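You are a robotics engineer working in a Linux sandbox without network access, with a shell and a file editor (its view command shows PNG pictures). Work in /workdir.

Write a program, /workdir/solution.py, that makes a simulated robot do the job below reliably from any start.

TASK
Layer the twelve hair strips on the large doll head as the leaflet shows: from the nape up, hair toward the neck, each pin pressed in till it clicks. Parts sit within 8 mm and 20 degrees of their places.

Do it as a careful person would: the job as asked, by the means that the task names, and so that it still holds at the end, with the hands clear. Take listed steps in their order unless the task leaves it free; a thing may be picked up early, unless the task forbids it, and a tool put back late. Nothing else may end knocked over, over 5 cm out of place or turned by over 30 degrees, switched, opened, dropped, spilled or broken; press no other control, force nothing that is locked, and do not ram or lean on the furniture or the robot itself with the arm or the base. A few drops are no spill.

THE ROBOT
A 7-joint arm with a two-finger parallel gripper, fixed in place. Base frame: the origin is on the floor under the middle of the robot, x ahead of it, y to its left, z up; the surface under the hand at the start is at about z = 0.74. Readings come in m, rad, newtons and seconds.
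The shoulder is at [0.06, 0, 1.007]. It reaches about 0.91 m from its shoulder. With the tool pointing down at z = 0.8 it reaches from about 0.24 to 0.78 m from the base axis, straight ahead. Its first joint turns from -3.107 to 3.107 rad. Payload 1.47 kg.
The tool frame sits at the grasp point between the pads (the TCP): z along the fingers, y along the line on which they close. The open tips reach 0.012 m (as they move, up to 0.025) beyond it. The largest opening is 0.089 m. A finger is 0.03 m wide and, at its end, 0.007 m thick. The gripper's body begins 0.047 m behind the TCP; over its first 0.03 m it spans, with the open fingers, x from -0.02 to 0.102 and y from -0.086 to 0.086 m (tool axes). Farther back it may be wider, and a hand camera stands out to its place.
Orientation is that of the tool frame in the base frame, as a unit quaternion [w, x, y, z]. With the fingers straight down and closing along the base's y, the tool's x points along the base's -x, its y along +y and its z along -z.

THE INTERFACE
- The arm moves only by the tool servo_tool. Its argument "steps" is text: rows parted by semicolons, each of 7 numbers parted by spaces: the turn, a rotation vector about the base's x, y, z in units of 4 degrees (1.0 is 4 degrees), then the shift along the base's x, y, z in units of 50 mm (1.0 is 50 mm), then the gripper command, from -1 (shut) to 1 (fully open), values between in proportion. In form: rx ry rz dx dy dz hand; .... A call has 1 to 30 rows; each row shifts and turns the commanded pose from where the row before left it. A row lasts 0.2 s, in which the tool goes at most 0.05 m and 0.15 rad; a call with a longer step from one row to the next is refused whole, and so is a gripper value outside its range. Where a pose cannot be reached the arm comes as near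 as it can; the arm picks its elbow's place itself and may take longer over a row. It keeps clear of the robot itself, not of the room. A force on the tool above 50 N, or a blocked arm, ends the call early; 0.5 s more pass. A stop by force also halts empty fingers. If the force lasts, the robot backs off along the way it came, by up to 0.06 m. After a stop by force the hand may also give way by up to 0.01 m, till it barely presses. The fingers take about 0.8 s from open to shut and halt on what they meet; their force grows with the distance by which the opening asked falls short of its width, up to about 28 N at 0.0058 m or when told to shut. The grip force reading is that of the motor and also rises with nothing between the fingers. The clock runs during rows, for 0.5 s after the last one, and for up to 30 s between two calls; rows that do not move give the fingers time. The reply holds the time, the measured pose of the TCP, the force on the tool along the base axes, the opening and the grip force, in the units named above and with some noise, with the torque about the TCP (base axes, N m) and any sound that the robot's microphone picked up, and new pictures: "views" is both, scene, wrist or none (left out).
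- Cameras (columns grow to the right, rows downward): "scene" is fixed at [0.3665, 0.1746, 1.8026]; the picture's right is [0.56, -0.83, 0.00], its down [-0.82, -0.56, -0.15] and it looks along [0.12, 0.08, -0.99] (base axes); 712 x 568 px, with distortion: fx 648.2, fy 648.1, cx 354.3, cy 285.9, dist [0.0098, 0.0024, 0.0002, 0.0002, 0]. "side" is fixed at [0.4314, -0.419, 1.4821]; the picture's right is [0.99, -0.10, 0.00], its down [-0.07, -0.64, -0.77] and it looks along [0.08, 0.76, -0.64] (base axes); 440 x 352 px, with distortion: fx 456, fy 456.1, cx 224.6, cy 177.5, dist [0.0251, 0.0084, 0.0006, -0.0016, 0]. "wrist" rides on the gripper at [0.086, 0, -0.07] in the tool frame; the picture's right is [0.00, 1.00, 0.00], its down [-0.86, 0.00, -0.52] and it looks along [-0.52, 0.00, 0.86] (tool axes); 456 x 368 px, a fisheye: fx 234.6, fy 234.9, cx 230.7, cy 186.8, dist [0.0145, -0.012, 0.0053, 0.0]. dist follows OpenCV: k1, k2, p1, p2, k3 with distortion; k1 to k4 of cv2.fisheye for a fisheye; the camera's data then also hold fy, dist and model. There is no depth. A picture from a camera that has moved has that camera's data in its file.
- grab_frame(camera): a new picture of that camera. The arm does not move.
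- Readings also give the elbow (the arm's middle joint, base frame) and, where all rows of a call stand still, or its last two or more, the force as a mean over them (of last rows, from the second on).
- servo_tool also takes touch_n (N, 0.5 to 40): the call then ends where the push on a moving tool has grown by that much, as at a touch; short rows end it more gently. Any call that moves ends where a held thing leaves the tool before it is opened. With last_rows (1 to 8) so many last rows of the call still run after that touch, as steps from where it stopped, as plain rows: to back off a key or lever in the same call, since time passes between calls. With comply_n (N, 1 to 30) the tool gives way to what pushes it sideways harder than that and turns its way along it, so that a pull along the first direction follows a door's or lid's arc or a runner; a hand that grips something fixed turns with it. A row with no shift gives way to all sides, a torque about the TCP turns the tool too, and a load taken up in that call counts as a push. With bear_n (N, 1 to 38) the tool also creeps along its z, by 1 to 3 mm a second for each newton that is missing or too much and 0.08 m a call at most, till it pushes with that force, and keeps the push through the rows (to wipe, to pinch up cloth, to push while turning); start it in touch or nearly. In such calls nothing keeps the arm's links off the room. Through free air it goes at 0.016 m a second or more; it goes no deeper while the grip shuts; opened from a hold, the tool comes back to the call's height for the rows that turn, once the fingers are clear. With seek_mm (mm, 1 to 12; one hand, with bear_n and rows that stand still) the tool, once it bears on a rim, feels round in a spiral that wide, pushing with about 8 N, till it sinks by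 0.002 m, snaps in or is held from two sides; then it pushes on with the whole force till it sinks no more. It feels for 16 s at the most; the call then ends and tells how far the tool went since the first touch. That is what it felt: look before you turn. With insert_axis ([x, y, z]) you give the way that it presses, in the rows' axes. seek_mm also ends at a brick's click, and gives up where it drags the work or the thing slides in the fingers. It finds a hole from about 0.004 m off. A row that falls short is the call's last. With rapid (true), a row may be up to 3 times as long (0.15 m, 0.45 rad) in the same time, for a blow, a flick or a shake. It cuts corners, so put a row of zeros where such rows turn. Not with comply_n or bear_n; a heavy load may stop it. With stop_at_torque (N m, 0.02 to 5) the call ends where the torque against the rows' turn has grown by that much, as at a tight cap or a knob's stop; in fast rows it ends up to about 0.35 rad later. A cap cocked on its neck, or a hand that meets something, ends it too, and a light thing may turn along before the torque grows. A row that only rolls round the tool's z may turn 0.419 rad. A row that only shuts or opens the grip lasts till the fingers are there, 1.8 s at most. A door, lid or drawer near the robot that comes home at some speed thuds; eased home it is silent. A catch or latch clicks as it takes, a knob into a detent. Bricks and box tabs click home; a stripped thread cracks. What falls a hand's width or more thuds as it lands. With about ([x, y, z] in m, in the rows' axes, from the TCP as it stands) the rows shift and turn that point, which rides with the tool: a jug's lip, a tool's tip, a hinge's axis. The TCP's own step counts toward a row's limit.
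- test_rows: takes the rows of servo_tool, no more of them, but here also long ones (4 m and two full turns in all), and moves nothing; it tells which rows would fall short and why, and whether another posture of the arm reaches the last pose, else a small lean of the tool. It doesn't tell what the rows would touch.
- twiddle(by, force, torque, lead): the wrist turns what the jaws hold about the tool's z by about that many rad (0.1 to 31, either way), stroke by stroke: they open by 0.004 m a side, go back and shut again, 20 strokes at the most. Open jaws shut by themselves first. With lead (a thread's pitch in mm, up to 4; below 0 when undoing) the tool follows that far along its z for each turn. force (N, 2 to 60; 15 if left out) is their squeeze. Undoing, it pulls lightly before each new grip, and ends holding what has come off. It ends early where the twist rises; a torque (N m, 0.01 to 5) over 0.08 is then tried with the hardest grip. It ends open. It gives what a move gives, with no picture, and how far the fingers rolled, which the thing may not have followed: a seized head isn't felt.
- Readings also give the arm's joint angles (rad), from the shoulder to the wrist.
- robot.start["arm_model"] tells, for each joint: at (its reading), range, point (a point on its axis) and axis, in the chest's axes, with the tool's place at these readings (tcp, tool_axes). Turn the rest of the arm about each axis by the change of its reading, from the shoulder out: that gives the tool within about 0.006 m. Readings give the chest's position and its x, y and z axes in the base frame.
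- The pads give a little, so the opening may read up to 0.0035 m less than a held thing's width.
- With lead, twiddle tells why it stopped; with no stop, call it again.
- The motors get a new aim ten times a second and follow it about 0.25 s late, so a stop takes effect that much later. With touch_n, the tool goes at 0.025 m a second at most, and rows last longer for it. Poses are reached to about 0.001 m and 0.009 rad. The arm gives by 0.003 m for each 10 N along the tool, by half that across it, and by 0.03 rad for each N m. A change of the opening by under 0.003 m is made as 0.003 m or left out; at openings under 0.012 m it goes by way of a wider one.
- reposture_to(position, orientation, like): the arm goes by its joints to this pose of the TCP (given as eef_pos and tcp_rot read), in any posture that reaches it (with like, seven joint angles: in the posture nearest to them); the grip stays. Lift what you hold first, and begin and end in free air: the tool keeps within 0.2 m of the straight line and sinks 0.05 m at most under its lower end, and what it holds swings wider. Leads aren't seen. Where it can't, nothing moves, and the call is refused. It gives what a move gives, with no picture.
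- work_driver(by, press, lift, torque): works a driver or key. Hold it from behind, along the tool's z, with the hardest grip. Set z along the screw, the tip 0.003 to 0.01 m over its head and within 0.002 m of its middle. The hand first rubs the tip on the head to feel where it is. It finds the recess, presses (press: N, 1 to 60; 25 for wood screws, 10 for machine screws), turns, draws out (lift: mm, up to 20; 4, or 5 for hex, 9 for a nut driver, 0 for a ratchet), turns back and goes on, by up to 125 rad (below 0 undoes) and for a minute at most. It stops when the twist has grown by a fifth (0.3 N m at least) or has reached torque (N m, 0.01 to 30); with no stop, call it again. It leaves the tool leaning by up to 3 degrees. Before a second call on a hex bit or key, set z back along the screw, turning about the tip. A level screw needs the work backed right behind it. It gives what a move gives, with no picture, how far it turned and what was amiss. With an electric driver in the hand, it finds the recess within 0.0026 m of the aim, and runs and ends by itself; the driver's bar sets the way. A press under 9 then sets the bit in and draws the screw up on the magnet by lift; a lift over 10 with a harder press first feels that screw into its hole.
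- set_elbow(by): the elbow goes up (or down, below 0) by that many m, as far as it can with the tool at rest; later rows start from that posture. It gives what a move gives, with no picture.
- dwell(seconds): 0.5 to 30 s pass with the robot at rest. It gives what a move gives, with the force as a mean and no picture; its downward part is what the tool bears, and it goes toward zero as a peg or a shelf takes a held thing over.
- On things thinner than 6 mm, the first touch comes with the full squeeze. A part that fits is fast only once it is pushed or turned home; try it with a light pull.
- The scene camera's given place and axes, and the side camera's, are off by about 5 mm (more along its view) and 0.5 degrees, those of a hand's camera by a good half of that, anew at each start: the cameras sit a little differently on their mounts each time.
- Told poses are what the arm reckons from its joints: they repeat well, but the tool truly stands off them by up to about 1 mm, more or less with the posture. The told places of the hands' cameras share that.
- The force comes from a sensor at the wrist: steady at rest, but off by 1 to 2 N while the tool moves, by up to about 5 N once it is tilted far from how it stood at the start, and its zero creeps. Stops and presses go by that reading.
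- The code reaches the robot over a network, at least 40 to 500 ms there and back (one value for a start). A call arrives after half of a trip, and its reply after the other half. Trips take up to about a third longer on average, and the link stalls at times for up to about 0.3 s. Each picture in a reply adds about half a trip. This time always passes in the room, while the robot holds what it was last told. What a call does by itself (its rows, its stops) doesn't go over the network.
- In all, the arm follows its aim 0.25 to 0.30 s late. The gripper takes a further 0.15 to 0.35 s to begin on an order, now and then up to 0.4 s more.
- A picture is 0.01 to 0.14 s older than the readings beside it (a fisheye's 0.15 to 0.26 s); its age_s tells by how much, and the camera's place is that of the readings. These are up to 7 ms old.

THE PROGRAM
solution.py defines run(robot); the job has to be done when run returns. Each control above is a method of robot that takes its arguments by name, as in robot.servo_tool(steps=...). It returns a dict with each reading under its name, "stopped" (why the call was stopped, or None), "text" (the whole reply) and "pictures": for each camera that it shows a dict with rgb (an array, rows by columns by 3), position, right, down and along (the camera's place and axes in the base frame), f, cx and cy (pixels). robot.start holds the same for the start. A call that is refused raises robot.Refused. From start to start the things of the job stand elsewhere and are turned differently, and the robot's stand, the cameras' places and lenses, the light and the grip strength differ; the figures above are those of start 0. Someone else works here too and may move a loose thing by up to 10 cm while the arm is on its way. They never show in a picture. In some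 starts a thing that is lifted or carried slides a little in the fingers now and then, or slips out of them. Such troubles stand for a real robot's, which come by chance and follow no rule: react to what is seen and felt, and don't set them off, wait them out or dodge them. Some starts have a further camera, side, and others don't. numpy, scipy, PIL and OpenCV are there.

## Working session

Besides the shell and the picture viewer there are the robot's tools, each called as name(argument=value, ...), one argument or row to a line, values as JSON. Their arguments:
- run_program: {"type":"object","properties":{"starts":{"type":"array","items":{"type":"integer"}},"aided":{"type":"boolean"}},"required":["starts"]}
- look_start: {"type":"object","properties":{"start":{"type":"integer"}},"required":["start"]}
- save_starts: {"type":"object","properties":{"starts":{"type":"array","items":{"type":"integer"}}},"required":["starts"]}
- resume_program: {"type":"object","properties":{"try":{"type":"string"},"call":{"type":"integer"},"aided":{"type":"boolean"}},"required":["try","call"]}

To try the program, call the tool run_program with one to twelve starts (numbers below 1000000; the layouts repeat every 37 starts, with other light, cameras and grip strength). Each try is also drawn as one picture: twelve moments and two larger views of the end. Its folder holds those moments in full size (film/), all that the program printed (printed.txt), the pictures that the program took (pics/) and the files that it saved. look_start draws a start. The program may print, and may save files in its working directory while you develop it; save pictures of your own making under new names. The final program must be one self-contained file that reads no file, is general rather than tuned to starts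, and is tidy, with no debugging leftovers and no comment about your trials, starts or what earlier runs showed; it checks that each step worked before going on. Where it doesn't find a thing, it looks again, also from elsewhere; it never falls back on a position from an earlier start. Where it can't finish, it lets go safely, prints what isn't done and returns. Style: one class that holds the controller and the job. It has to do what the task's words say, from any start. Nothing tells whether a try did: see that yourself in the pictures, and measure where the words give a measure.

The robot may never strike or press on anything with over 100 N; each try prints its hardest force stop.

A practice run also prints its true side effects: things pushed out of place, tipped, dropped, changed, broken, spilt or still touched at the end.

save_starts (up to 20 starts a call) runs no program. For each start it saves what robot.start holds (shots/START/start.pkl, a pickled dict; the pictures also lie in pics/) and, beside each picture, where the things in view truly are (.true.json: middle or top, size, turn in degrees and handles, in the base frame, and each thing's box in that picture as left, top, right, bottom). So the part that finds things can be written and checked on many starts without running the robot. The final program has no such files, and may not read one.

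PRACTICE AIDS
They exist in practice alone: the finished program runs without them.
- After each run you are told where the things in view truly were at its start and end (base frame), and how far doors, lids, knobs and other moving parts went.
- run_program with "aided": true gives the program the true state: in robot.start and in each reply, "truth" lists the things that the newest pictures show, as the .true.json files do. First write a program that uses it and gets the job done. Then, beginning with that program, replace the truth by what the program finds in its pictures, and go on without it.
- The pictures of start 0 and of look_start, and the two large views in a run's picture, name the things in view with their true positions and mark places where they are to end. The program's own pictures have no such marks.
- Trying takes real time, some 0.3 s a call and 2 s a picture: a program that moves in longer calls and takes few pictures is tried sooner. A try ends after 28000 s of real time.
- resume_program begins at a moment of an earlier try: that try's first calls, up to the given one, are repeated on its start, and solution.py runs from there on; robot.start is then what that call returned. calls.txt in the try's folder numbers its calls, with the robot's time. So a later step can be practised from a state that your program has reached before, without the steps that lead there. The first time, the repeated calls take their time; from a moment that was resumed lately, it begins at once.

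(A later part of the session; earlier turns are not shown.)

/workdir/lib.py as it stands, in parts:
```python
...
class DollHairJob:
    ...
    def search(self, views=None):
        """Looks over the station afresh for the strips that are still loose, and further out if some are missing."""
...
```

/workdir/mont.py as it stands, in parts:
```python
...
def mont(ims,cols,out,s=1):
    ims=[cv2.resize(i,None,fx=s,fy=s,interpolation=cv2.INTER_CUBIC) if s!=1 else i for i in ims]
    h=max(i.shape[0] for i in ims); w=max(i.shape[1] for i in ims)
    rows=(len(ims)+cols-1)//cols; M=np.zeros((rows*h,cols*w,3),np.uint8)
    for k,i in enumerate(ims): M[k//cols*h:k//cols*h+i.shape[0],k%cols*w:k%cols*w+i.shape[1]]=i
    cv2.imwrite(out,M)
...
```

run_program(
  starts=[207,208,209,210,211,212,213,214,215,216,217,218],
)

```text
start 207: the program ran to its end; ended at 1300 s after 727 calls; force stops 0; side effects: none; picture: runs/032_start207/film.png
truly, at the start (base frame, m): pinned hair strip middle [0.231, 0.462, 0.744], turned -47.0 degrees; pinned hair strip middle [0.415, 0.376, 0.744], turned -139.0 degrees; pinned hair strip middle [0.352, 0.444, 0.751], turned -146.0 degrees; pinned hair strip middle [0.466, 0.344, 0.744], turned -50.0 degrees; pinned hair strip middle [0.235, 0.267, 0.744], turned -52.0 degrees; pinned hair strip middle [0.202, 0.374, 0.752], turned 93.0 degrees; pinned hair strip middle [0.536, 0.326, 0.748], turned -71.0 degrees; pinned hair strip middle [0.557, 0.206, 0.744], turned -15.0 degrees; pinned hair strip middle [0.446, 0.463, 0.744], turned -178.0 degrees; pinned hair strip middle [0.345, 0.169, 0.744], turned 17.0 degrees; pinned hair strip middle [0.509, 0.425, 0.744], turned -159.0 degrees; pinned hair strip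 middle [0.609, 0.331, 0.756], turned 45.0 degrees; leaflet middle [0.599, 0.526, 0.873], turned -45.0 degrees
truly, at the end (base frame, m): pinned hair strip middle [0.308, 0.278, 0.869], turned -59.0 degrees; pinned hair strip middle [0.355, 0.282, 0.895], turned -44.0 degrees; pinned hair strip middle [0.365, 0.246, 0.881], turned -35.0 degrees; pinned hair strip middle [0.341, 0.267, 0.889], turned -44.0 degrees; pinned hair strip middle [0.333, 0.308, 0.886], turned -55.0 degrees; pinned hair strip middle [0.371, 0.297, 0.895], turned -45.0 degrees; pinned hair strip middle [0.32, 0.291, 0.881], turned -54.0 degrees; pinned hair strip middle [0.4, 0.273, 0.882], turned -32.0 degrees; pinned hair strip middle [0.351, 0.235, 0.869], turned -32.0 degrees; pinned hair strip middle [0.382, 0.259, 0.886], turned -35.0 degrees; pinned hair strip middle [0.328, 0.254, 0.876], turned -45.0 degrees; pinned hair strip middle [0.347, 0.326, 0.883], turned -57.0 degrees; doll eye box middle [0.117, 0.428, 0.748], turned 39.0 degrees; lace card middle [0.193, 0.507, 0.748], turned 48.0 degrees; leaflet middle [0.599, 0.526, 0.873], turned -45.0 degrees
truly, parts that move: teal mailer right inner wall turns from 90 (shut) to 0 (open) degrees: 0 at the start, 0 to 0 on the way, 0 at the end; teal mailer right wall top turns from 90 (shut) to 0 (open) degrees: 0 at the start, 0 to 0 on the way, 0 at the end
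All twelve strips are pinned.

start 208: the program ran to its end; ended at 1478 s after 848 calls; force stops 0; side effects: none; picture: runs/032_start208/film.png
truly, at the start (base frame, m): pinned hair strip middle [0.564, 0.51, 0.744], turned -55.0 degrees; pinned hair strip middle [0.648, 0.305, 0.744], turned 53.0 degrees; pinned hair strip middle [0.395, 0.284, 0.751], turned 60.0 degrees; pinned hair strip middle [0.675, 0.361, 0.744], turned 43.0 degrees; pinned hair strip middle [0.488, 0.412, 0.744], turned -61.0 degrees; pinned hair strip middle [0.571, 0.099, 0.744], turned 145.0 degrees; pinned hair strip middle [0.452, 0.195, 0.744], turned -83.0 degrees; pinned hair strip middle [0.581, 0.352, 0.744], turned -55.0 degrees; pinned hair strip middle [0.677, 0.227, 0.744], turned -142.0 degrees; pinned hair strip middle [0.608, 0.421, 0.754], turned 120.0 degrees; pinned hair strip middle [0.727, 0.062, 0.744], turned 24.0 degrees; pinned hair strip middle [0.75, 0.263, 0.748], turned 104.0 degrees; teal mailer right front ear middle [0.187, 0.489, 0.741], turned to -0.0 degrees (shut 90.0, open 0.0); teal mailer right wall top middle [0.293, 0.521, 0.741], turned to 0.0 degrees (shut 90.0, open 0.0); teal mailer right outer wall middle [0.264, 0.549, 0.741], turned to -0.0 degrees (shut 90.0, open 0.0); teal mailer right inner wall middle [0.32, 0.493, 0.741], turned to 0.0 degrees (shut 90.0, open 0.0)
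truly, at the end (base frame, m): pinned hair strip middle [0.552, 0.196, 0.889], turned -46.0 degrees; pinned hair strip middle [0.594, 0.188, 0.886], turned -34.0 degrees; pinned hair strip middle [0.564, 0.164, 0.869], turned -30.0 degrees; pinned hair strip middle [0.52, 0.207, 0.869], turned -58.0 degrees; pinned hair strip middle [0.567, 0.211, 0.895], turned -45.0 degrees; pinned hair strip middle [0.532, 0.22, 0.881], turned -54.0 degrees; pinned hair strip middle [0.545, 0.238, 0.886], turned -56.0 degrees; pinned hair strip middle [0.577, 0.175, 0.881], turned -36.0 degrees; pinned hair strip middle [0.583, 0.226, 0.895], turned -45.0 degrees; pinned hair strip middle [0.559, 0.256, 0.882], turned -58.0 degrees; pinned hair strip middle [0.54, 0.184, 0.876], turned -45.0 degrees; pinned hair strip middle [0.612, 0.203, 0.882], turned -32.0 degrees; doll eye box middle [0.329, 0.357, 0.748], turned 39.0 degrees; lace card middle [0.405, 0.436, 0.748], turned 48.0 degrees; leaflet middle [0.812, 0.455, 0.873], turned -45.0 degrees
truly, parts that move: teal mailer right front ear turns from 90 (shut) to 0 (open) degrees: -0 at the start, -0 to -0 on the way, -0 at the end; teal mailer right wall top turns from 90 (shut) to 0 (open) degrees: 0 at the start, 0 to 0 on the way, 0 at the end; teal mailer right outer wall turns from 90 (shut) to 0 (open) degrees: -0 at the start, -0 to -0 on the way, -0 at the end; teal mailer right inner wall turns from 90 (shut) to 0 (open) degrees: 0 at the start, 0 to 0 on the way, 0 at the end
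All twelve strips are pinned.

start 209: the program ran to its end; ended at 1499 s after 900 calls; force stops 0; side effects: none; picture: runs/032_start209/film.png
truly, at the start (base frame, m): pinned hair strip middle [0.22, 0.593, 0.744], turned -52.0 degrees; pinned hair strip middle [0.261, 0.406, 0.744], turned 56.0 degrees; pinned hair strip middle [0.482, 0.55, 0.744], turned 87.0 degrees; pinned hair strip middle [0.2, 0.479, 0.744], turned 64.0 degrees; pinned hair strip middle [0.481, 0.408, 0.75], turned -9.0 degrees; pinned hair strip middle [0.485, 0.648, 0.751], turned 143.0 degrees; pinned hair strip middle [0.559, 0.336, 0.74], turned -140.0 degrees; pinned hair strip middle [0.538, 0.595, 0.744], turned -154.0 degrees; pinned hair strip middle [0.53, 0.49, 0.744], turned -43.0 degrees; pinned hair strip middle [0.393, 0.366, 0.744], turned -48.0 degrees; pinned hair strip middle [0.42, 0.602, 0.744], turned 77.0 degrees; pinned hair strip middle [0.509, 0.284, 0.744], turned 121.0 degrees; doll eye box middle [0.152, 0.605, 0.748], turned 39.0 degrees
truly, at the end (base frame, m): pinned hair strip middle [0.363, 0.431, 0.876], turned -45.0 degrees; pinned hair strip middle [0.343, 0.455, 0.869], turned -59.0 degrees; pinned hair strip middle [0.355, 0.468, 0.881], turned -54.0 degrees; pinned hair strip middle [0.4, 0.423, 0.881], turned -36.0 degrees; pinned hair strip middle [0.406, 0.474, 0.895], turned -45.0 degrees; pinned hair strip middle [0.382, 0.503, 0.882], turned -58.0 degrees; pinned hair strip middle [0.376, 0.444, 0.889], turned -45.0 degrees; pinned hair strip middle [0.368, 0.485, 0.886], turned -55.0 degrees; pinned hair strip middle [0.387, 0.411, 0.869], turned -31.0 degrees; pinned hair strip middle [0.435, 0.45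, 0.882], turned -33.0 degrees; pinned hair strip middle [0.391, 0.458, 0.895], turned -44.0 degrees; pinned hair strip middle [0.417, 0.436, 0.886], turned -35.0 degrees; doll eye box middle [0.152, 0.605, 0.748], turned 39.0 degrees; lace card middle [0.228, 0.684, 0.748], turned 48.0 degrees; leaflet middle [0.635, 0.699, 0.873], turned -45.0 degrees
truly, parts that move: teal mailer right inner wall turns from 90 (shut) to 0 (open) degrees: 0 at the start, 0 to 0 on the way, 0 at the end; teal mailer right wall top turns from 90 (shut) to 0 (open) degrees: 0 at the start, 0 to 0 on the way, 0 at the end; teal mailer right front ear turns from 90 (shut) to 0 (open) degrees: -0 at the start, -0 to -0 on the way, -0 at the end
All twelve strips are pinned.

start 210: the program ran to its end; ended at 1522 s after 909 calls; force stops 0; side effects: none; picture: runs/032_start210/film.png
truly, at the start (base frame, m): pinned hair strip middle [0.61, 0.458, 0.744], turned -11.0 degrees; pinned hair strip middle [0.408, 0.517, 0.751], turned 72.0 degrees; pinned hair strip middle [0.527, 0.392, 0.744], turned 78.0 degrees; pinned hair strip middle [0.461, 0.61, 0.744], turned -138.0 degrees; pinned hair strip middle [0.608, 0.349, 0.744], turned -66.0 degrees; pinned hair strip middle [0.233, 0.378, 0.744], turned 12.0 degrees; pinned hair strip middle [0.505, 0.105, 0.744], turned 79.0 degrees; pinned hair strip middle [0.461, 0.215, 0.744], turned 10.0 degrees; pinned hair strip middle [0.361, 0.241, 0.744], turned 28.0 degrees; pinned hair strip middle [0.413, 0.425, 0.754], turned 143.0 degrees; pinned hair strip middle [0.689, 0.304, 0.751], turned -136.0 degrees; pinned hair strip middle [0.678, 0.244, 0.743], turned 45.0 degrees; doll eye box middle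 [0.223, 0.463, 0.748], turned 39.0 degrees; lace card middle [0.299, 0.542, 0.748], turned 48.0 degrees; teal mailer right inner wall middle [0.214, 0.599, 0.741], turned to 0.0 degrees (shut 90.0, open 0.0); teal mailer right wall top middle [0.187, 0.627, 0.741], turned to 0.0 degrees (shut 90.0, open 0.0)
truly, at the end (base frame, m): pinned hair strip middle [0.471, 0.282, 0.881], turned -37.0 degrees; pinned hair strip middle [0.414, 0.313, 0.869], turned -59.0 degrees; pinned hair strip middle [0.488, 0.295, 0.886], turned -35.0 degrees; pinned hair strip middle [0.439, 0.344, 0.886], turned -55.0 degrees; pinned hair strip middle [0.426, 0.327, 0.881], turned -55.0 degrees; pinned hair strip middle [0.506, 0.308, 0.882], turned -31.0 degrees; pinned hair strip middle [0.434, 0.29, 0.876], turned -46.0 degrees; pinned hair strip middle [0.477, 0.333, 0.895], turned -45.0 degrees; pinned hair strip middle [0.461, 0.317, 0.895], turned -46.0 degrees; pinned hair strip middle [0.453, 0.362, 0.882], turned -60.0 degrees; pinned hair strip middle [0.457, 0.27, 0.869], turned -31.0 degrees; pinned hair strip middle [0.447, 0.302, 0.889], turned -44.0 degrees; doll eye box middle [0.223, 0.463, 0.748], turned 38.0 degrees; lace card middle [0.299, 0.542, 0.748], turned 48.0 degrees; leaflet middle [0.705, 0.561, 0.873], turned -45.0 degrees
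truly, parts that move: teal mailer right inner wall turns from 90 (shut) to 0 (open) degrees: 0 at the start, 0 to 0 on the way, -0 at the end; teal mailer right wall top turns from 90 (shut) to 0 (open) degrees: 0 at the start, 0 to 0 on the way, -0 at the end; teal mailer right front ear turns from 90 (shut) to 0 (open) degrees: -0 at the start, -0 to -0 on the way, -0 at the end; teal mailer right outer wall turns from 90 (shut) to 0 (open) degrees: -0 at the start, -0 to -0 on the way, -0 at the end
All twelve strips are pinned.

start 211: the program ran to its end; ended at 1185 s after 680 calls; force stops 0; side effects: none; picture: runs/032_start211/film.png
truly, at the start (base frame, m): pinned hair strip middle [0.618, 0.017, 0.744], turned 121.0 degrees; pinned hair strip middle [0.65, 0.11, 0.744], turned -55.0 degrees; pinned hair strip middle [0.544, 0.013, 0.744], turned 110.0 degrees; pinned hair strip middle [0.659, 0.177, 0.744], turned 68.0 degrees; pinned hair strip middle [0.418, 0.226, 0.744], turned -14.0 degrees; pinned hair strip middle [0.484, 0.16, 0.75], turned -7.0 degrees; pinned hair strip middle [0.473, 0.025, 0.744], turned 40.0 degrees; pinned hair strip middle [0.425, -0.091, 0.744], turned -155.0 degrees; pinned hair strip middle [0.733, 0.158, 0.744], turned -34.0 degrees; pinned hair strip middle [0.684, -0.114, 0.744], turned -32.0 degrees; pinned hair strip middle [0.709, -0.046, 0.756], turned 0.0 degrees; pinned hair strip middle [0.715, 0.082, 0.744], turned 13.0 degrees; doll eye box middle [0.485, 0.37, 0.748], turned -6.0 degrees
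truly, at the end (base frame, m): pinned hair strip middle [0.553, 0.133, 0.886], turned -101.0 degrees; pinned hair strip middle [0.55, 0.098, 0.895], turned -89.0 degrees; pinned hair strip middle [0.572, 0.098, 0.895], turned -90.0 degrees; pinned hair strip middle [0.532, 0.13, 0.881], turned -100.0 degrees; pinned hair strip middle [0.532, 0.066, 0.881], turned -81.0 degrees; pinned hair strip middle [0.576, 0.136, 0.882], turned -103.0 degrees; pinned hair strip middle [0.576, 0.06, 0.882], turned -77.0 degrees; pinned hair strip middle [0.512, 0.099, 0.876], turned -91.0 degrees; pinned hair strip middle [0.514, 0.129, 0.869], turned -103.0 degrees; pinned hair strip middle [0.529, 0.098, 0.889], turned -90.0 degrees; pinned hair strip middle [0.553, 0.064, 0.886], turned -80.0 degrees; pinned hair strip middle [0.514, 0.068, 0.869], turned -76.0 degrees; doll eye box middle [0.485, 0.37, 0.748], turned -6.0 degrees; lace card middle [0.595, 0.372, 0.748], turned 3.0 degrees; leaflet middle [0.896, 0.098, 0.873], turned -90.0 degrees
truly, parts that move: teal mailer right inner wall turns from 90 (shut) to 0 (open) degrees: 0 at the start, 0 to 0 on the way, 0 at the end; teal mailer right front ear turns from 90 (shut) to 0 (open) degrees: -0 at the start, -0 to -0 on the way, -0 at the end; teal mailer right wall top turns from 90 (shut) to 0 (open) degrees: 0 at the start, 0 to 0 on the way, 0 at the end
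All twelve strips are pinned.

start 212: the program ran to its end; ended at 1296 s after 754 calls; force stops 0; side effects: none; picture: runs/032_start212/film.png
truly, at the start (base frame, m): pinned hair strip middle [0.199, 0.583, 0.748], turned -15.0 degrees; pinned hair strip middle [0.251, 0.656, 0.744], turned 29.0 degrees; pinned hair strip middle [0.212, 0.371, 0.748], turned -37.0 degrees; pinned hair strip middle [0.231, 0.514, 0.744], turned -11.0 degrees; pinned hair strip middle [0.106, 0.582, 0.748], turned 35.0 degrees; pinned hair strip middle [0.091, 0.657, 0.744], turned -176.0 degrees; pinned hair strip middle [0.482, 0.411, 0.751], turned -66.0 degrees; pinned hair strip middle [0.291, 0.585, 0.744], turned -65.0 degrees; pinned hair strip middle [0.374, 0.351, 0.744], turned 88.0 degrees; pinned hair strip middle [0.498, 0.495, 0.751], turned -54.0 degrees; pinned hair strip middle [0.329, 0.658, 0.744], turned 167.0 degrees; pinned hair strip middle [0.36, 0.57, 0.744], turned 68.0 degrees; doll eye box middle [0.03, 0.385, 0.748], turned 84.0 degrees; lace card middle [0.028, 0.495, 0.748], turned 93.0 degrees; teal mailer right inner wall middle [-0.072, 0.475, 0.741], turned to 0.0 degrees (shut 90.0, open 0.0); teal mailer right wall top middle [-0.111, 0.475, 0.741], turned to 0.0 degrees (shut 90.0, open 0.0)
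truly, at the end (base frame, m): pinned hair strip middle [0.264, 0.476, 0.882], turned -14.0 degrees; pinned hair strip middle [0.302, 0.429, 0.889], turned 1.0 degrees; pinned hair strip middle [0.302, 0.472, 0.895], turned 1.0 degrees; pinned hair strip middle [0.34, 0.476, 0.882], turned 13.0 degrees; pinned hair strip middle [0.302, 0.45, 0.895], turned -1.0 degrees; pinned hair strip middle [0.302, 0.412, 0.876], turned -1.0 degrees; pinned hair strip middle [0.333, 0.414, 0.869], turned 14.0 degrees; pinned hair strip middle [0.271, 0.414, 0.868], turned -15.0 degrees; pinned hair strip middle [0.334, 0.432, 0.881], turned 10.0 degrees; pinned hair strip middle [0.267, 0.453, 0.886], turned -11.0 degrees; pinned hair strip middle [0.337, 0.453, 0.886], turned 9.0 degrees; pinned hair strip middle [0.27, 0.432, 0.881], turned -9.0 degrees; doll eye box middle [0.03, 0.385, 0.748], turned 84.0 degrees; lace card middle [0.028, 0.495, 0.748], turned 93.0 degrees; leaflet middle [0.302, 0.796, 0.873], turned 0.0 degrees
truly, parts that move: teal mailer right inner wall turns from 90 (shut) to 0 (open) degrees: 0 at the start, 0 to 0 on the way, 0 at the end; teal mailer right wall top turns from 90 (shut) to 0 (open) degrees: 0 at the start, 0 to 0 on the way, 0 at the end; teal mailer right lid wing turns from 90 (shut) to 0 (open) degrees: 0 at the start, 0 to 0 on the way, 0 at the end
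All twelve strips are pinned.

start 213: the program ran to its end; ended at 1255 s after 692 calls; force stops 0; side effects: none; picture: runs/032_start213/film.png
truly, at the start (base frame, m): pinned hair strip middle [0.493, 0.416, 0.748], turned -59.0 degrees; pinned hair strip middle [0.45, 0.359, 0.744], turned -15.0 degrees; pinned hair strip middle [0.426, 0.516, 0.744], turned 133.0 degrees; pinned hair strip middle [0.536, 0.33, 0.744], turned 49.0 degrees; pinned hair strip middle [0.569, 0.435, 0.744], turned -110.0 degrees; pinned hair strip middle [0.313, 0.302, 0.756], turned -135.0 degrees; pinned hair strip middle [0.24, 0.285, 0.744], turned 26.0 degrees; pinned hair strip middle [0.369, 0.275, 0.751], turned 116.0 degrees; pinned hair strip middle [0.462, 0.128, 0.744], turned 52.0 degrees; pinned hair strip middle [0.603, 0.298, 0.744], turned 174.0 degrees; pinned hair strip middle [0.533, 0.186, 0.744], turned 143.0 degrees; pinned hair strip middle [0.672, 0.339, 0.744], turned -136.0 degrees
truly, at the end (base frame, m): pinned hair strip middle [0.461, 0.246, 0.895], turned -45.0 degrees; pinned hair strip middle [0.439, 0.273, 0.886], turned -55.0 degrees; pinned hair strip middle [0.434, 0.219, 0.876], turned -45.0 degrees; pinned hair strip middle [0.488, 0.224, 0.886], turned -34.0 degrees; pinned hair strip middle [0.471, 0.211, 0.881], turned -36.0 degrees; pinned hair strip middle [0.506, 0.238, 0.882], turned -31.0 degrees; pinned hair strip middle [0.414, 0.243, 0.869], turned -59.0 degrees; pinned hair strip middle [0.453, 0.291, 0.882], turned -58.0 degrees; pinned hair strip middle [0.447, 0.231, 0.889], turned -45.0 degrees; pinned hair strip middle [0.457, 0.199, 0.869], turned -31.0 degrees; pinned hair strip middle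 [0.477, 0.262, 0.895], turned -45.0 degrees; pinned hair strip middle [0.425, 0.256, 0.881], turned -57.0 degrees; doll eye box middle [0.223, 0.392, 0.748], turned 39.0 degrees; lace card middle [0.299, 0.472, 0.748], turned 48.0 degrees; leaflet middle [0.705, 0.491, 0.873], turned -45.0 degrees; doll hairbrush middle [0.39, 0.559, 0.748], turned 43.0 degrees
truly, parts that move: teal mailer right inner wall turns from 90 (shut) to 0 (open) degrees: 0 at the start, 0 to 0 on the way, 0 at the end; teal mailer right wall top turns from 90 (shut) to 0 (open) degrees: 0 at the start, 0 to 0 on the way, 0 at the end
All twelve strips are pinned.

start 214: the program ran to its end; ended at 1372 s after 770 calls; force stops 0; side effects: none; picture: runs/032_start214/film.png
truly, at the start (base frame, m): pinned hair strip middle [0.327, 0.544, 0.744], turned 94.0 degrees; pinned hair strip middle [0.14, 0.533, 0.744], turned 169.0 degrees; pinned hair strip middle [0.135, 0.376, 0.744], turned 6.0 degrees; pinned hair strip middle [0.257, 0.279, 0.744], turned 113.0 degrees; pinned hair strip middle [0.442, 0.415, 0.744], turned -20.0 degrees; pinned hair strip middle [0.208, 0.335, 0.756], turned -90.0 degrees; pinned hair strip middle [0.408, 0.519, 0.744], turned -115.0 degrees; pinned hair strip middle [0.357, 0.597, 0.744], turned -122.0 degrees; pinned hair strip middle [0.417, 0.302, 0.751], turned -99.0 degrees; pinned hair strip middle [0.418, 0.584, 0.744], turned -20.0 degrees; pinned hair strip middle [0.236, 0.618, 0.751], turned -102.0 degrees; pinned hair strip middle [0.558, 0.532, 0.744], turned 136.0 degrees; lace card middle [0.078, 0.445, 0.748], turned 93.0 degrees; doll eye box middle [0.08, 0.335, 0.748], turned 84.0 degrees; doll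 hairbrush middle [0.08, 0.571, 0.748], turned 88.0 degrees; teal mailer right inner wall middle [-0.022, 0.425, 0.741], turned to 0.0 degrees (shut 90.0, open 0.0)
truly, at the end (base frame, m): pinned hair strip middle [0.321, 0.364, 0.869], turned -14.0 degrees; pinned hair strip middle [0.352, 0.4, 0.895], turned 0.0 degrees; pinned hair strip middle [0.32, 0.382, 0.881], turned -10.0 degrees; pinned hair strip middle [0.383, 0.364, 0.869], turned 14.0 degrees; pinned hair strip middle [0.315, 0.426, 0.882], turned -13.0 degrees; pinned hair strip middle [0.39, 0.426, 0.882], turned 13.0 degrees; pinned hair strip middle [0.387, 0.403, 0.886], turned 11.0 degrees; pinned hair strip middle [0.384, 0.382, 0.881], turned 9.0 degrees; pinned hair strip middle [0.352, 0.422, 0.895], turned 0.0 degrees; pinned hair strip middle [0.352, 0.362, 0.876], turned -1.0 degrees; pinned hair strip middle [0.352, 0.379, 0.889], turned -1.0 degrees; pinned hair strip middle [0.318, 0.403, 0.886], turned -9.0 degrees; doll eye box middle [0.08, 0.335, 0.748], turned 84.0 degrees; lace card middle [0.078, 0.445, 0.748], turned 93.0 degrees; leaflet middle [0.352, 0.746, 0.873], turned 0.0 degrees; doll hairbrush middle [0.08, 0.571, 0.748], turned 88.0 degrees
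truly, parts that move: teal mailer right inner wall turns from 90 (shut) to 0 (open) degrees: 0 at the start, 0 to 0 on the way, 0 at the end; teal mailer right wall top turns from 90 (shut) to 0 (open) degrees: 0 at the start, 0 to 0 on the way, 0 at the end; teal mailer right back ear turns from 90 (shut) to 0 (open) degrees: 0 at the start, 0 to 0 on the way, 0 at the end
All twelve strips are pinned.

start 215: the program ran to its end; ended at 1410 s after 665 calls; force stops 0; side effects: none; picture: runs/032_start215/film.png
truly, at the start (base frame, m): pinned hair strip middle [0.62, 0.282, 0.744], turned -56.0 degrees; pinned hair strip middle [0.501, 0.538, 0.751], turned 9.0 degrees; pinned hair strip middle [0.402, 0.326, 0.748], turned -22.0 degrees; pinned hair strip middle [0.28, 0.365, 0.744], turned -26.0 degrees; pinned hair strip middle [0.412, 0.189, 0.747], turned -171.0 degrees; pinned hair strip middle [0.643, 0.375, 0.744], turned 161.0 degrees; pinned hair strip middle [0.488, 0.398, 0.744], turned 115.0 degrees; pinned hair strip middle [0.557, 0.366, 0.744], turned 69.0 degrees; pinned hair strip middle [0.524, 0.093, 0.744], turned -142.0 degrees; pinned hair strip middle [0.606, 0.437, 0.744], turned 120.0 degrees; pinned hair strip middle [0.708, 0.175, 0.74], turned 137.0 degrees; pinned hair strip middle [0.56, 0.204, 0.751], turned 36.0 degrees
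truly, at the end (base frame, m): pinned hair strip middle [0.497, 0.282, 0.895], turned -45.0 degrees; pinned hair strip middle [0.506, 0.246, 0.881], turned -37.0 degrees; pinned hair strip middle [0.512, 0.297, 0.895], turned -46.0 degrees; pinned hair strip middle [0.461, 0.291, 0.881], turned -54.0 degrees; pinned hair strip middle [0.541, 0.273, 0.882], turned -33.0 degrees; pinned hair strip middle [0.493, 0.235, 0.869], turned -32.0 degrees; pinned hair strip middle [0.474, 0.308, 0.886], turned -55.0 degrees; pinned hair strip middle [0.523, 0.259, 0.886], turned -35.0 degrees; pinned hair strip middle [0.449, 0.278, 0.869], turned -58.0 degrees; pinned hair strip middle [0.469, 0.254, 0.876], turned -45.0 degrees; pinned hair strip middle [0.482, 0.267, 0.889], turned -45.0 degrees; pinned hair strip middle [0.488, 0.327, 0.882], turned -59.0 degrees; doll eye box middle [0.258, 0.428, 0.748], turned 39.0 degrees; lace card middle [0.334, 0.507, 0.748], turned 48.0 degrees; leaflet middle [0.741, 0.526, 0.873], turned -45.0 degrees; doll hairbrush middle [0.425, 0.595, 0.748], turned 43.0 degrees
truly, parts that move: teal mailer right inner wall turns from 90 (shut) to 0 (open) degrees: 0 at the start, 0 to 0 on the way, 0 at the end; teal mailer right wall top turns from 90 (shut) to 0 (open) degrees: 0 at the start, 0 to 0 on the way, 0 at the end; teal mailer right lid wing turns from 90 (shut) to 0 (open) degrees: 0 at the start, 0 to 0 on the way, 0 at the end
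All twelve strips are pinned.

start 216: the program ran to its end; ended at 1377 s after 808 calls; force stops 0; side effects: none; picture: runs/032_start216/film.png
truly, at the start (base frame, m): pinned hair strip middle [0.446, 0.493, 0.744], turned 179.0 degrees; pinned hair strip middle [0.27, 0.719, 0.744], turned -54.0 degrees; pinned hair strip middle [0.193, 0.61, 0.744], turned -31.0 degrees; pinned hair strip middle [0.394, 0.573, 0.744], turned -153.0 degrees; pinned hair strip middle [0.188, 0.457, 0.744], turned -36.0 degrees; pinned hair strip middle [0.21, 0.398, 0.75], turned 138.0 degrees; pinned hair strip middle [0.379, 0.378, 0.751], turned 48.0 degrees; pinned hair strip middle [0.532, 0.544, 0.748], turned 83.0 degrees; pinned hair strip middle [0.305, 0.345, 0.744], turned -39.0 degrees; pinned hair strip middle [0.545, 0.426, 0.754], turned -164.0 degrees; pinned hair strip middle [0.496, 0.357, 0.748], turned -167.0 degrees; pinned hair strip middle [0.457, 0.609, 0.744], turned 120.0 degrees; doll eye box middle [0.081, 0.605, 0.748], turned 39.0 degrees
truly, at the end (base frame, m): pinned hair strip middle [0.306, 0.443, 0.889], turned -42.0 degrees; pinned hair strip middle [0.293, 0.431, 0.876], turned -45.0 degrees; pinned hair strip middle [0.273, 0.455, 0.869], turned -59.0 degrees; pinned hair strip middle [0.284, 0.468, 0.881], turned -55.0 degrees; pinned hair strip middle [0.32, 0.459, 0.895], turned -46.0 degrees; pinned hair strip middle [0.316, 0.411, 0.868], turned -30.0 degrees; pinned hair strip middle [0.311, 0.504, 0.882], turned -59.0 degrees; pinned hair strip middle [0.335, 0.474, 0.895], turned -46.0 degrees; pinned hair strip middle [0.365, 0.45, 0.882], turned -31.0 degrees; pinned hair strip middle [0.298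, 0.485, 0.886], turned -54.0 degrees; pinned hair strip middle [0.346, 0.436, 0.886], turned -38.0 degrees; pinned hair strip middle [0.329, 0.423, 0.881], turned -37.0 degrees; doll eye box middle [0.081, 0.605, 0.748], turned 39.0 degrees; lace card middle [0.158, 0.684, 0.748], turned 48.0 degrees; leaflet middle [0.569, 0.7, 0.873], turned -45.0 degrees
truly, parts that move: teal mailer right inner wall turns from 90 (shut) to 0 (open) degrees: 0 at the start, 0 to 0 on the way, 0 at the end; teal mailer right wall top turns from 90 (shut) to 0 (open) degrees: 0 at the start, 0 to 0 on the way, 0 at the end
All twelve strips are pinned.

start 217: the program ran to its end; ended at 2654 s after 1488 calls; force stops 0; side effects: none; picture: runs/032_start217/film.png
truly, at the start (base frame, m): pinned hair strip middle [0.389, 0.444, 0.751], turned -92.0 degrees; pinned hair strip middle [0.624, 0.487, 0.744], turned 32.0 degrees; pinned hair strip middle [0.434, 0.66, 0.744], turned 84.0 degrees; pinned hair strip middle [0.362, 0.566, 0.744], turned 120.0 degrees; pinned hair strip middle [0.538, 0.546, 0.744], turned -10.0 degrees; pinned hair strip middle [0.284, 0.417, 0.748], turned -128.0 degrees; pinned hair strip middle [0.436, 0.256, 0.744], turned 120.0 degrees; pinned hair strip middle [0.372, 0.36, 0.752], turned -24.0 degrees; pinned hair strip middle [0.609, 0.289, 0.755], turned -95.0 degrees; pinned hair strip middle [0.573, 0.228, 0.751], turned -132.0 degrees; pinned hair strip middle [0.555, 0.361, 0.744], turned 173.0 degrees; pinned hair strip middle [0.539, 0.459, 0.744], turned -68.0 degrees
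truly, at the end (base frame, m): pinned hair strip middle [0.506, 0.379, 0.882], turned -32.0 degrees; pinned hair strip middle [0.426, 0.397, 0.881], turned -53.0 degrees; pinned hair strip middle [0.477, 0.403, 0.895], turned -44.0 degrees; pinned hair strip middle [0.414, 0.384, 0.869], turned -59.0 degrees; pinned hair strip middle [0.434, 0.36, 0.876], turned -45.0 degrees; pinned hair strip middle [0.488, 0.365, 0.886], turned -36.0 degrees; pinned hair strip middle [0.471, 0.352, 0.881], turned -36.0 degrees; pinned hair strip middle [0.196, 0.039, 0.056], turned -151.0 degrees; pinned hair strip middle [0.439, 0.414, 0.886], turned -54.0 degrees; pinned hair strip middle [0.456, 0.341, 0.869], turned -35.0 degrees; pinned hair strip middle [0.461, 0.388, 0.895], turned -46.0 degrees; pinned hair strip middle [0.447, 0.373, 0.889], turned -45.0 degrees; doll eye box middle [0.223, 0.534, 0.748], turned 39.0 degrees; lace card middle [0.299, 0.613, 0.748], turned 48.0 degrees; leaflet middle [0.705, 0.632, 0.873], turned -45.0 degrees
truly, parts that move: teal mailer right inner wall turns from 90 (shut) to 0 (open) degrees: 0 at the start, 0 to 0 on the way, 0 at the end; teal mailer right wall top turns from 90 (shut) to 0 (open) degrees: 0 at the start, 0 to 0 on the way, 0 at the end; teal mailer right front ear turns from 90 (shut) to 0 (open) degrees: -0 at the start, -0 to -0 on the way, -0 at the end; teal mailer right lid wing turns from 90 (shut) to 0 (open) degrees: 0 at the start, 0 to 0 on the way, 0 at the end; teal mailer right back ear turns from 90 (shut) to 0 (open) degrees: 0 at the start, 0 to 0 on the way, 0 at the end
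Not done: 11 of 12 strips are on the head; the others could not be found.

start 218: the program ran to its end; ended at 1376 s after 661 calls; force stops 0; side effects: none; picture: runs/032_start218/film.png
truly, at the start (base frame, m): pinned hair strip middle [0.274, 0.659, 0.751], turned 18.0 degrees; pinned hair strip middle [0.321, 0.579, 0.744], turned 0.0 degrees; pinned hair strip middle [0.463, 0.607, 0.744], turned 44.0 degrees; pinned hair strip middle [0.203, 0.65, 0.744], turned -29.0 degrees; pinned hair strip middle [0.434, 0.515, 0.744], turned 86.0 degrees; pinned hair strip middle [0.22, 0.487, 0.748], turned -55.0 degrees; pinned hair strip middle [0.464, 0.325, 0.744], turned -53.0 degrees; pinned hair strip middle [0.406, 0.234, 0.744], turned -179.0 degrees; pinned hair strip middle [0.283, 0.323, 0.744], turned 0.0 degrees; pinned hair strip middle [0.417, 0.441, 0.744], turned -5.0 degrees; pinned hair strip middle [0.52, 0.401, 0.751], turned -169.0 degrees; pinned hair strip middle [0.366, 0.624, 0.744], turned 27.0 degrees; doll eye box middle [0.081, 0.605, 0.748], turned 39.0 degrees
truly, at the end (base frame, m): pinned hair strip middle [0.305, 0.444, 0.889], turned -46.0 degrees; pinned hair strip middle [0.297, 0.485, 0.886], turned -55.0 degrees; pinned hair strip middle [0.273, 0.455, 0.869], turned -59.0 degrees; pinned hair strip middle [0.347, 0.436, 0.886], turned -34.0 degrees; pinned hair strip middle [0.329, 0.423, 0.881], turned -36.0 degrees; pinned hair strip middle [0.335, 0.474, 0.895], turned -46.0 degrees; pinned hair strip middle [0.284, 0.468, 0.881], turned -53.0 degrees; pinned hair strip middle [0.316, 0.411, 0.869], turned -31.0 degrees; pinned hair strip middle [0.32, 0.458, 0.895], turned -44.0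 degrees; pinned hair strip middle [0.311, 0.504, 0.882], turned -59.0 degrees; pinned hair strip middle [0.293, 0.431, 0.876], turned -44.0 degrees; pinned hair strip middle [0.365, 0.45, 0.882], turned -31.0 degrees; doll eye box middle [0.081, 0.605, 0.748], turned 39.0 degrees; lace card middle [0.158, 0.684, 0.748], turned 48.0 degrees; leaflet middle [0.564, 0.703, 0.873], turned -45.0 degrees
truly, parts that move: teal mailer right inner wall turns from 90 (shut) to 0 (open) degrees: 0 at the start, 0 to 0 on the way, 0 at the end
All twelve strips are pinned.
```

```bash
cd /workdir; ls runs/032_start217 | head; wc runs/032_start217/calls.txt; head -c 1200 runs/032_start217/calls.txt; grep -n -i "left the tool\|thud\|stopped" runs/032_start217/calls.txt | cut -c1-260 | head -20
```

```text
calls.txt
film
film.png
pics
printed.txt
solution.py
 1483  5932 35997 runs/032_start217/calls.txt
1 2.9 s servo_tool
2 6.9 s reposture_to
3 8.0 s servo_tool
4 8.5 s grab_frame
5 9.8 s servo_tool
6 11.5 s reposture_to
7 13.3 s reposture_to
8 14.5 s servo_tool
9 15.6 s servo_tool
10 16.1 s grab_frame
11 17.9 s reposture_to
12 18.4 s grab_frame
13 20.9 s reposture_to
14 21.3 s grab_frame
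15 24.3 s reposture_to
16 24.8 s grab_frame
17 27.7 s reposture_to
18 28.2 s grab_frame
19 30.9 s reposture_to
20 31.3 s grab_frame
21 33.2 s reposture_to
22 33.7 s grab_frame
23 35.9 s servo_tool
24 36.4 s grab_frame
25 39.8 s reposture_to
26 40.9 s servo_tool
27 42.0 s servo_tool
28 42.5 s grab_frame
29 64.7 s reposture_to
30 66.3 s reposture_to
31 67.5 s servo_tool
32 67.9 s grab_frame
33 69.2 s servo_tool
34 72.5 s reposture_to
35 73.0 s grab_frame
36 75.7 s servo_tool
37 79.0 s reposture_to
38 80.1 s servo_tool
39 81.2 s servo_tool
40 82.3 s servo_tool
41 84.7 s servo_tool
42 86.0 s servo_tool
43 87.7 s servo_tool
44 89.0 s servo_tool
45 92.4 s reposture_to
46 93.5 s servo_tool
47 94.6 s servo_tool
48 97.5 s servo_tool
49 98.0 s grab_frame
50 100.3 s servo_tool
51 117.8 s servo_tool
52 119.2 s servo_tool
53 120.5 s servo_tool
54 121.8 s servo_tool
55 122.9 s servo_tool
56 124.6 s servo_tool
5
```

View /workdir/runs/032_start217/film.png

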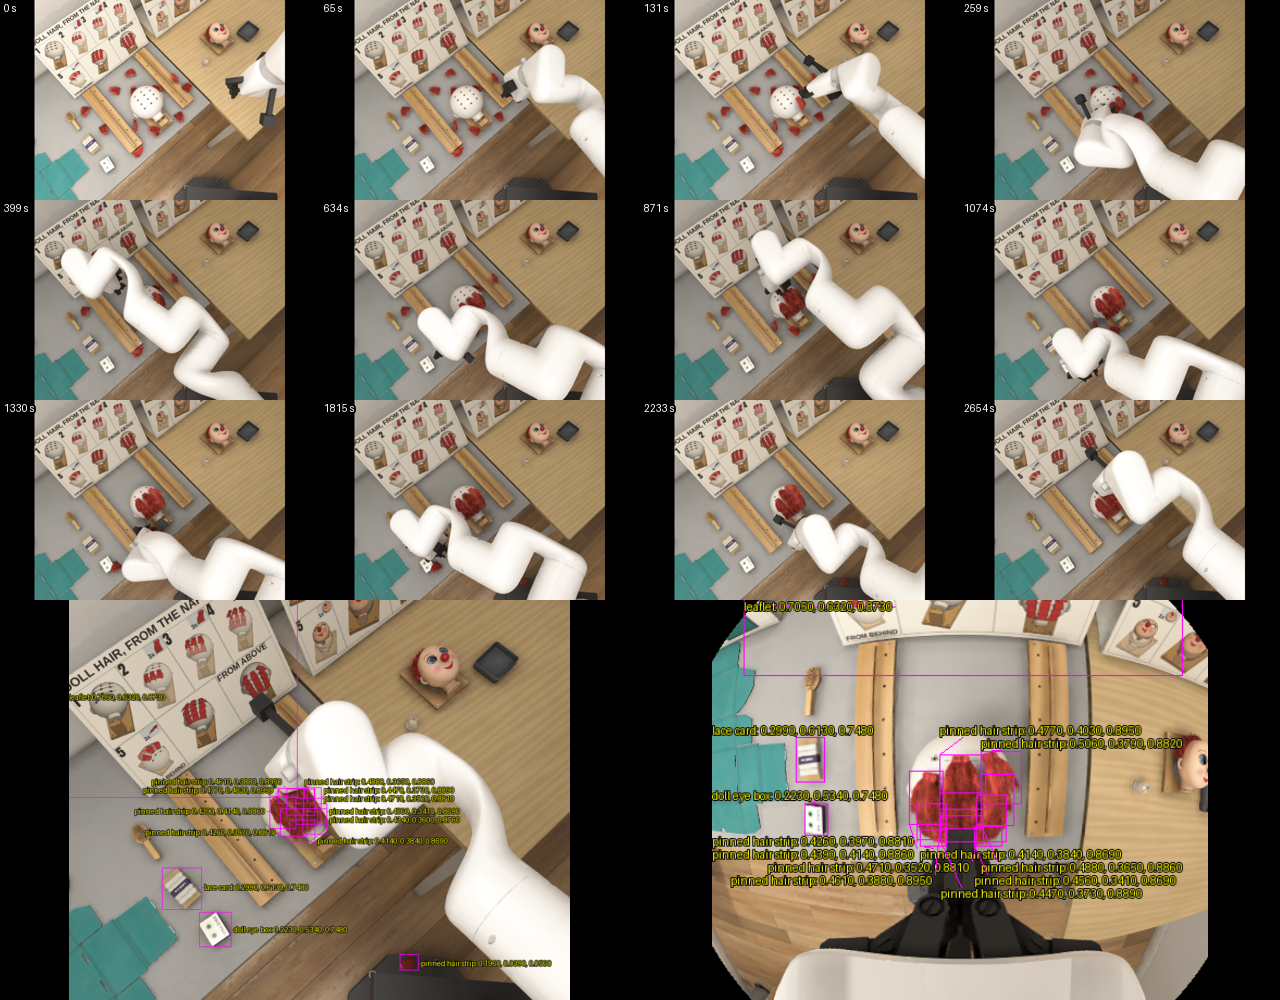

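```bash
cd /workdir; ls runs/032_start217/pics | wc -l; ls runs/032_start217/pics | head -8; ls runs/032_start217/film; awk '$2>1000 && $2<1800 {printf "%s:%d%s ", $1,$2, ($4=="grab_frame"?"G":($4=="reposture_to"?"R":""))}' runs/032_start217/calls.txt; cat mont.py; cat runs/032_start217/pics/$(ls runs/032_start217/pics | grep json | sed -n 50p)
```

```text
482
000_scene.json
000_scene.png
000_side.json
000_side.png
000_wrist.json
000_wrist.png
005_wrist.json
005_wrist.png
00_0s.png
01_65s.png
02_131s.png
03_259s.png
04_399s.png
05_634s.png
06_871s.png
07_1074s.png
08_1330s.png
09_1815s.png
10_2233s.png
11_2654s.png
557:1001 558:1002 559:1003 560:1005 561:1006 562:1007 563:1010 564:1013R 565:1014 566:1015G 567:1016 568:1020R 569:1021 570:1022 571:1024 572:1024G 573:1028 574:1029 575:1031R 576:1033 577:1034 578:1035 579:1037 580:1039 581:1040 582:1044 583:1046R 584:1047 585:1048 586:1049 587:1051 588:1053 589:1054 590:1055 591:1057 592:1059R 593:1065R 594:1066 595:1066G 596:1068 597:1071R 598:1073R 599:1074 600:1075 601:1075G 602:1078 603:1082R 604:1083 605:1085 606:1087 607:1089 608:1090 609:1093R 610:1094 611:1095 612:1097R 613:1098 614:1099 615:1100 616:1102 617:1103 618:1105 619:1106R 620:1110R 621:1111G 622:1113R 623:1114 624:1115 625:1117R 626:1118 627:1119 628:1120G 629:1122R 630:1122G 631:1125R 632:1126 633:1126G 634:1127 635:1131R 636:1132 637:1133 638:1133G 639:1136R 640:1137 641:1138G 642:1139 643:1143R 644:1144R 645:1145 646:1145G 647:1148R 648:1148G 649:1151 650:1151G 651:1154R 652:1155 653:1155G 654:1181R 655:1182 656:1182G 657:1184 658:1187R 659:1189 660:1189G 661:1198 662:1200 663:1201R 664:1202 665:1204 666:1205 667:1206 668:1207 669:1209 670:1211 671:1212 672:1218 673:1219 674:1220 675:1236 676:1238R 677:1239R 678:1240 679:1241 680:1243 681:1243G 682:1244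 683:1247R 684:1248 685:1248G 686:1256 687:1258 688:1260 689:1262 690:1263 691:1266 692:1267 693:1268 694:1281 695:1285R 696:1287 697:1288 698:1289 699:1289G 700:1290 701:1292R 702:1293 703:1294 704:1299R 705:1300 706:1301 707:1301G 708:1303 709:1306R 710:1307R 711:1308 712:1309G 713:1321 714:1322 715:1327R 716:1328R 717:1330 718:1331 719:1332 720:1334 721:1336 722:1338 723:1342 724:1345R 725:1348R 726:1349 727:1351 728:1353 729:1354 730:1355 731:1357 732:1358R 733:1360 734:1361 735:1363R 736:1364 737:1365 738:1366 739:1367G 740:1368 741:1372R 742:1374 743:1375 744:1375G 745:1378 746:1379 747:1383R 748:1384 749:1385 750:1386 751:1389 752:1390 753:1392 754:1393 755:1395R 756:1396 757:1397 758:1399R 759:1400 760:1406 761:1407 762:1409 763:1409G 764:1412R 765:1416R 766:1417 767:1417G 768:1419R 769:1420G 770:1423R 771:1424 772:1425G 773:1426 774:1429R 775:1430 776:1431 777:1432G 778:1434R 779:1436 780:1437 781:1438 782:1438G 783:1440 784:1442R 785:1443 786:1443G 787:1446R 788:1446G 789:1448R 790:1449G 791:1452R 792:1452G 793:1460 794:1462R 795:1463 796:1464 797:1466R 798:1466G 799:1469 800:1469G 801:1473R 802:1474 803:1474G 804:1476R 805:1478 806:1479 807:1480G 808:1482 809:1482G 810:1501R 811:1503 812:1504 813:1507R 814:1509 815:1510 816:1511R 817:1512 818:1512G 819:1514 820:1516R 821:1517 822:1518G 823:1521 824:1523 825:1525 826:1527 827:1528 828:1532 829:1533R 830:1534 831:1536 832:1539 833:1541 834:1542 835:1543 836:1544 837:1546 838:1547 839:1548 840:1549 841:1555R 842:1556 843:1557 844:1558 845:1559G 846:1560 847:1565R 848:1566 849:1567 850:1568 851:1569G 852:1572 853:1573 854:1577R 855:1578 856:1579 857:1581R 858:1583 859:1584 860:1585 861:1586 862:1587 863:1590 864:1591 865:1593 866:1596 867:1599R 868:1600 869:1604R 870:1605 871:1606 872:1606G 873:1608R 874:1609 875:1610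 876:1612R 877:1612G 878:1615R 879:1615G 880:1619R 881:1620 882:1621 883:1622R 884:1624 885:1624G 886:1625 887:1628R 888:1628G 889:1632R 890:1633 891:1634 892:1636 893:1636G 894:1637 895:1640R 896:1640G 897:1642R 898:1644 899:1644G 900:1646 901:1647G 902:1650R 903:1651 904:1652 905:1652G 906:1662 907:1664R 908:1666R 909:1667 910:1669 911:1669G 912:1671R 913:1671G 914:1674 915:1674G 916:1677R 917:1679 918:1680 919:1681G 920:1683R 921:1684G 922:1686R 923:1687 924:1688 925:1688G 926:1707R 927:1708 928:1709G 929:1710 930:1712R 931:1713 932:1714G 933:1717 934:1718 935:1722R 936:1723 937:1724 938:1725 939:1727 940:1729 941:1730 942:1733 943:1737R 944:1738 945:1740 946:1742 947:1743 948:1744 949:1748 950:1748G 951:1749 952:1754R 953:1755 954:1755G 955:1758 956:1759 957:1761R 958:1763 959:1764 960:1768R 961:1769 962:1772 963:1773 964:1775 965:1778 966:1781R 967:1784R 968:1785 969:1787 970:1788 971:1790 972:1791 973:1794 974:1795R import sys,cv2,numpy as np
def mont(ims,cols,out,s=1):
    ims=[cv2.resize(i,None,fx=s,fy=s,interpolation=cv2.INTER_CUBIC) if s!=1 else i for i in ims]
    h=max(i.shape[0] for i in ims); w=max(i.shape[1] for i in ims)
    rows=(len(ims)+cols-1)//cols; M=np.zeros((rows*h,cols*w,3),np.uint8)
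    for k,i in enumerate(ims): M[k//cols*h:k//cols*h+i.shape[0],k%cols*w:k%cols*w+i.shape[1]]=i
    cv2.imwrite(out,M)
if __name__=='__main__':
    mont([cv2.imread(f) for f in sys.argv[4:]],int(sys.argv[2]),sys.argv[1],float(sys.argv[3]))
{"position": [0.2557, 0.4249, 0.8494], "right": [-0.8657, -0.5007, 0.0014], "down": [-0.3133, 0.5438, 0.7785], "along": [-0.3905, 0.6735, -0.6276], "f": 234.6, "cx": 230.7, "cy": 186.8, "fy": 234.9, "dist": [0.0145, -0.012, 0.0053, 0.0], "model": "fisheye", "age_s": 0.188}
```

```bash
cd /workdir; cat > t75.py <<'EOF'
import glob,cv2,re,numpy as np,sys,json
from mont import mont
run,lo,hi,out=sys.argv[1],int(sys.argv[2]),int(sys.argv[3]),sys.argv[4]
F=sorted(glob.glob(f'runs/{run}/pics/*_wrist.png'),key=lambda f:int(re.search(r'/(\d+)_wrist',f)[1]))
ims=[]
for f in F:
    n=int(re.search(r'/(\d+)_wrist',f)[1])
    if lo<=n<=hi:
        im=cv2.imread(f); cv2.putText(im,str(n),(5,25),0,0.9,(0,255,255),2); ims.append(im)
print(len(ims),[int(re.search(r'/(\d+)_wrist',f)[1]) for f in F if lo<=int(re.search(r'/(\d+)_wrist',f)[1])<=hi])
mont(ims,5,out,0.75)
EOF
python t75.py 032_start217 560 770 m1.png
```

```text
23 [579, 585, 602, 620, 627, 650, 657, 677, 684, 686, 689, 695, 698, 703, 705, 707, 710, 713, 717, 739, 743, 758, 766]
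```

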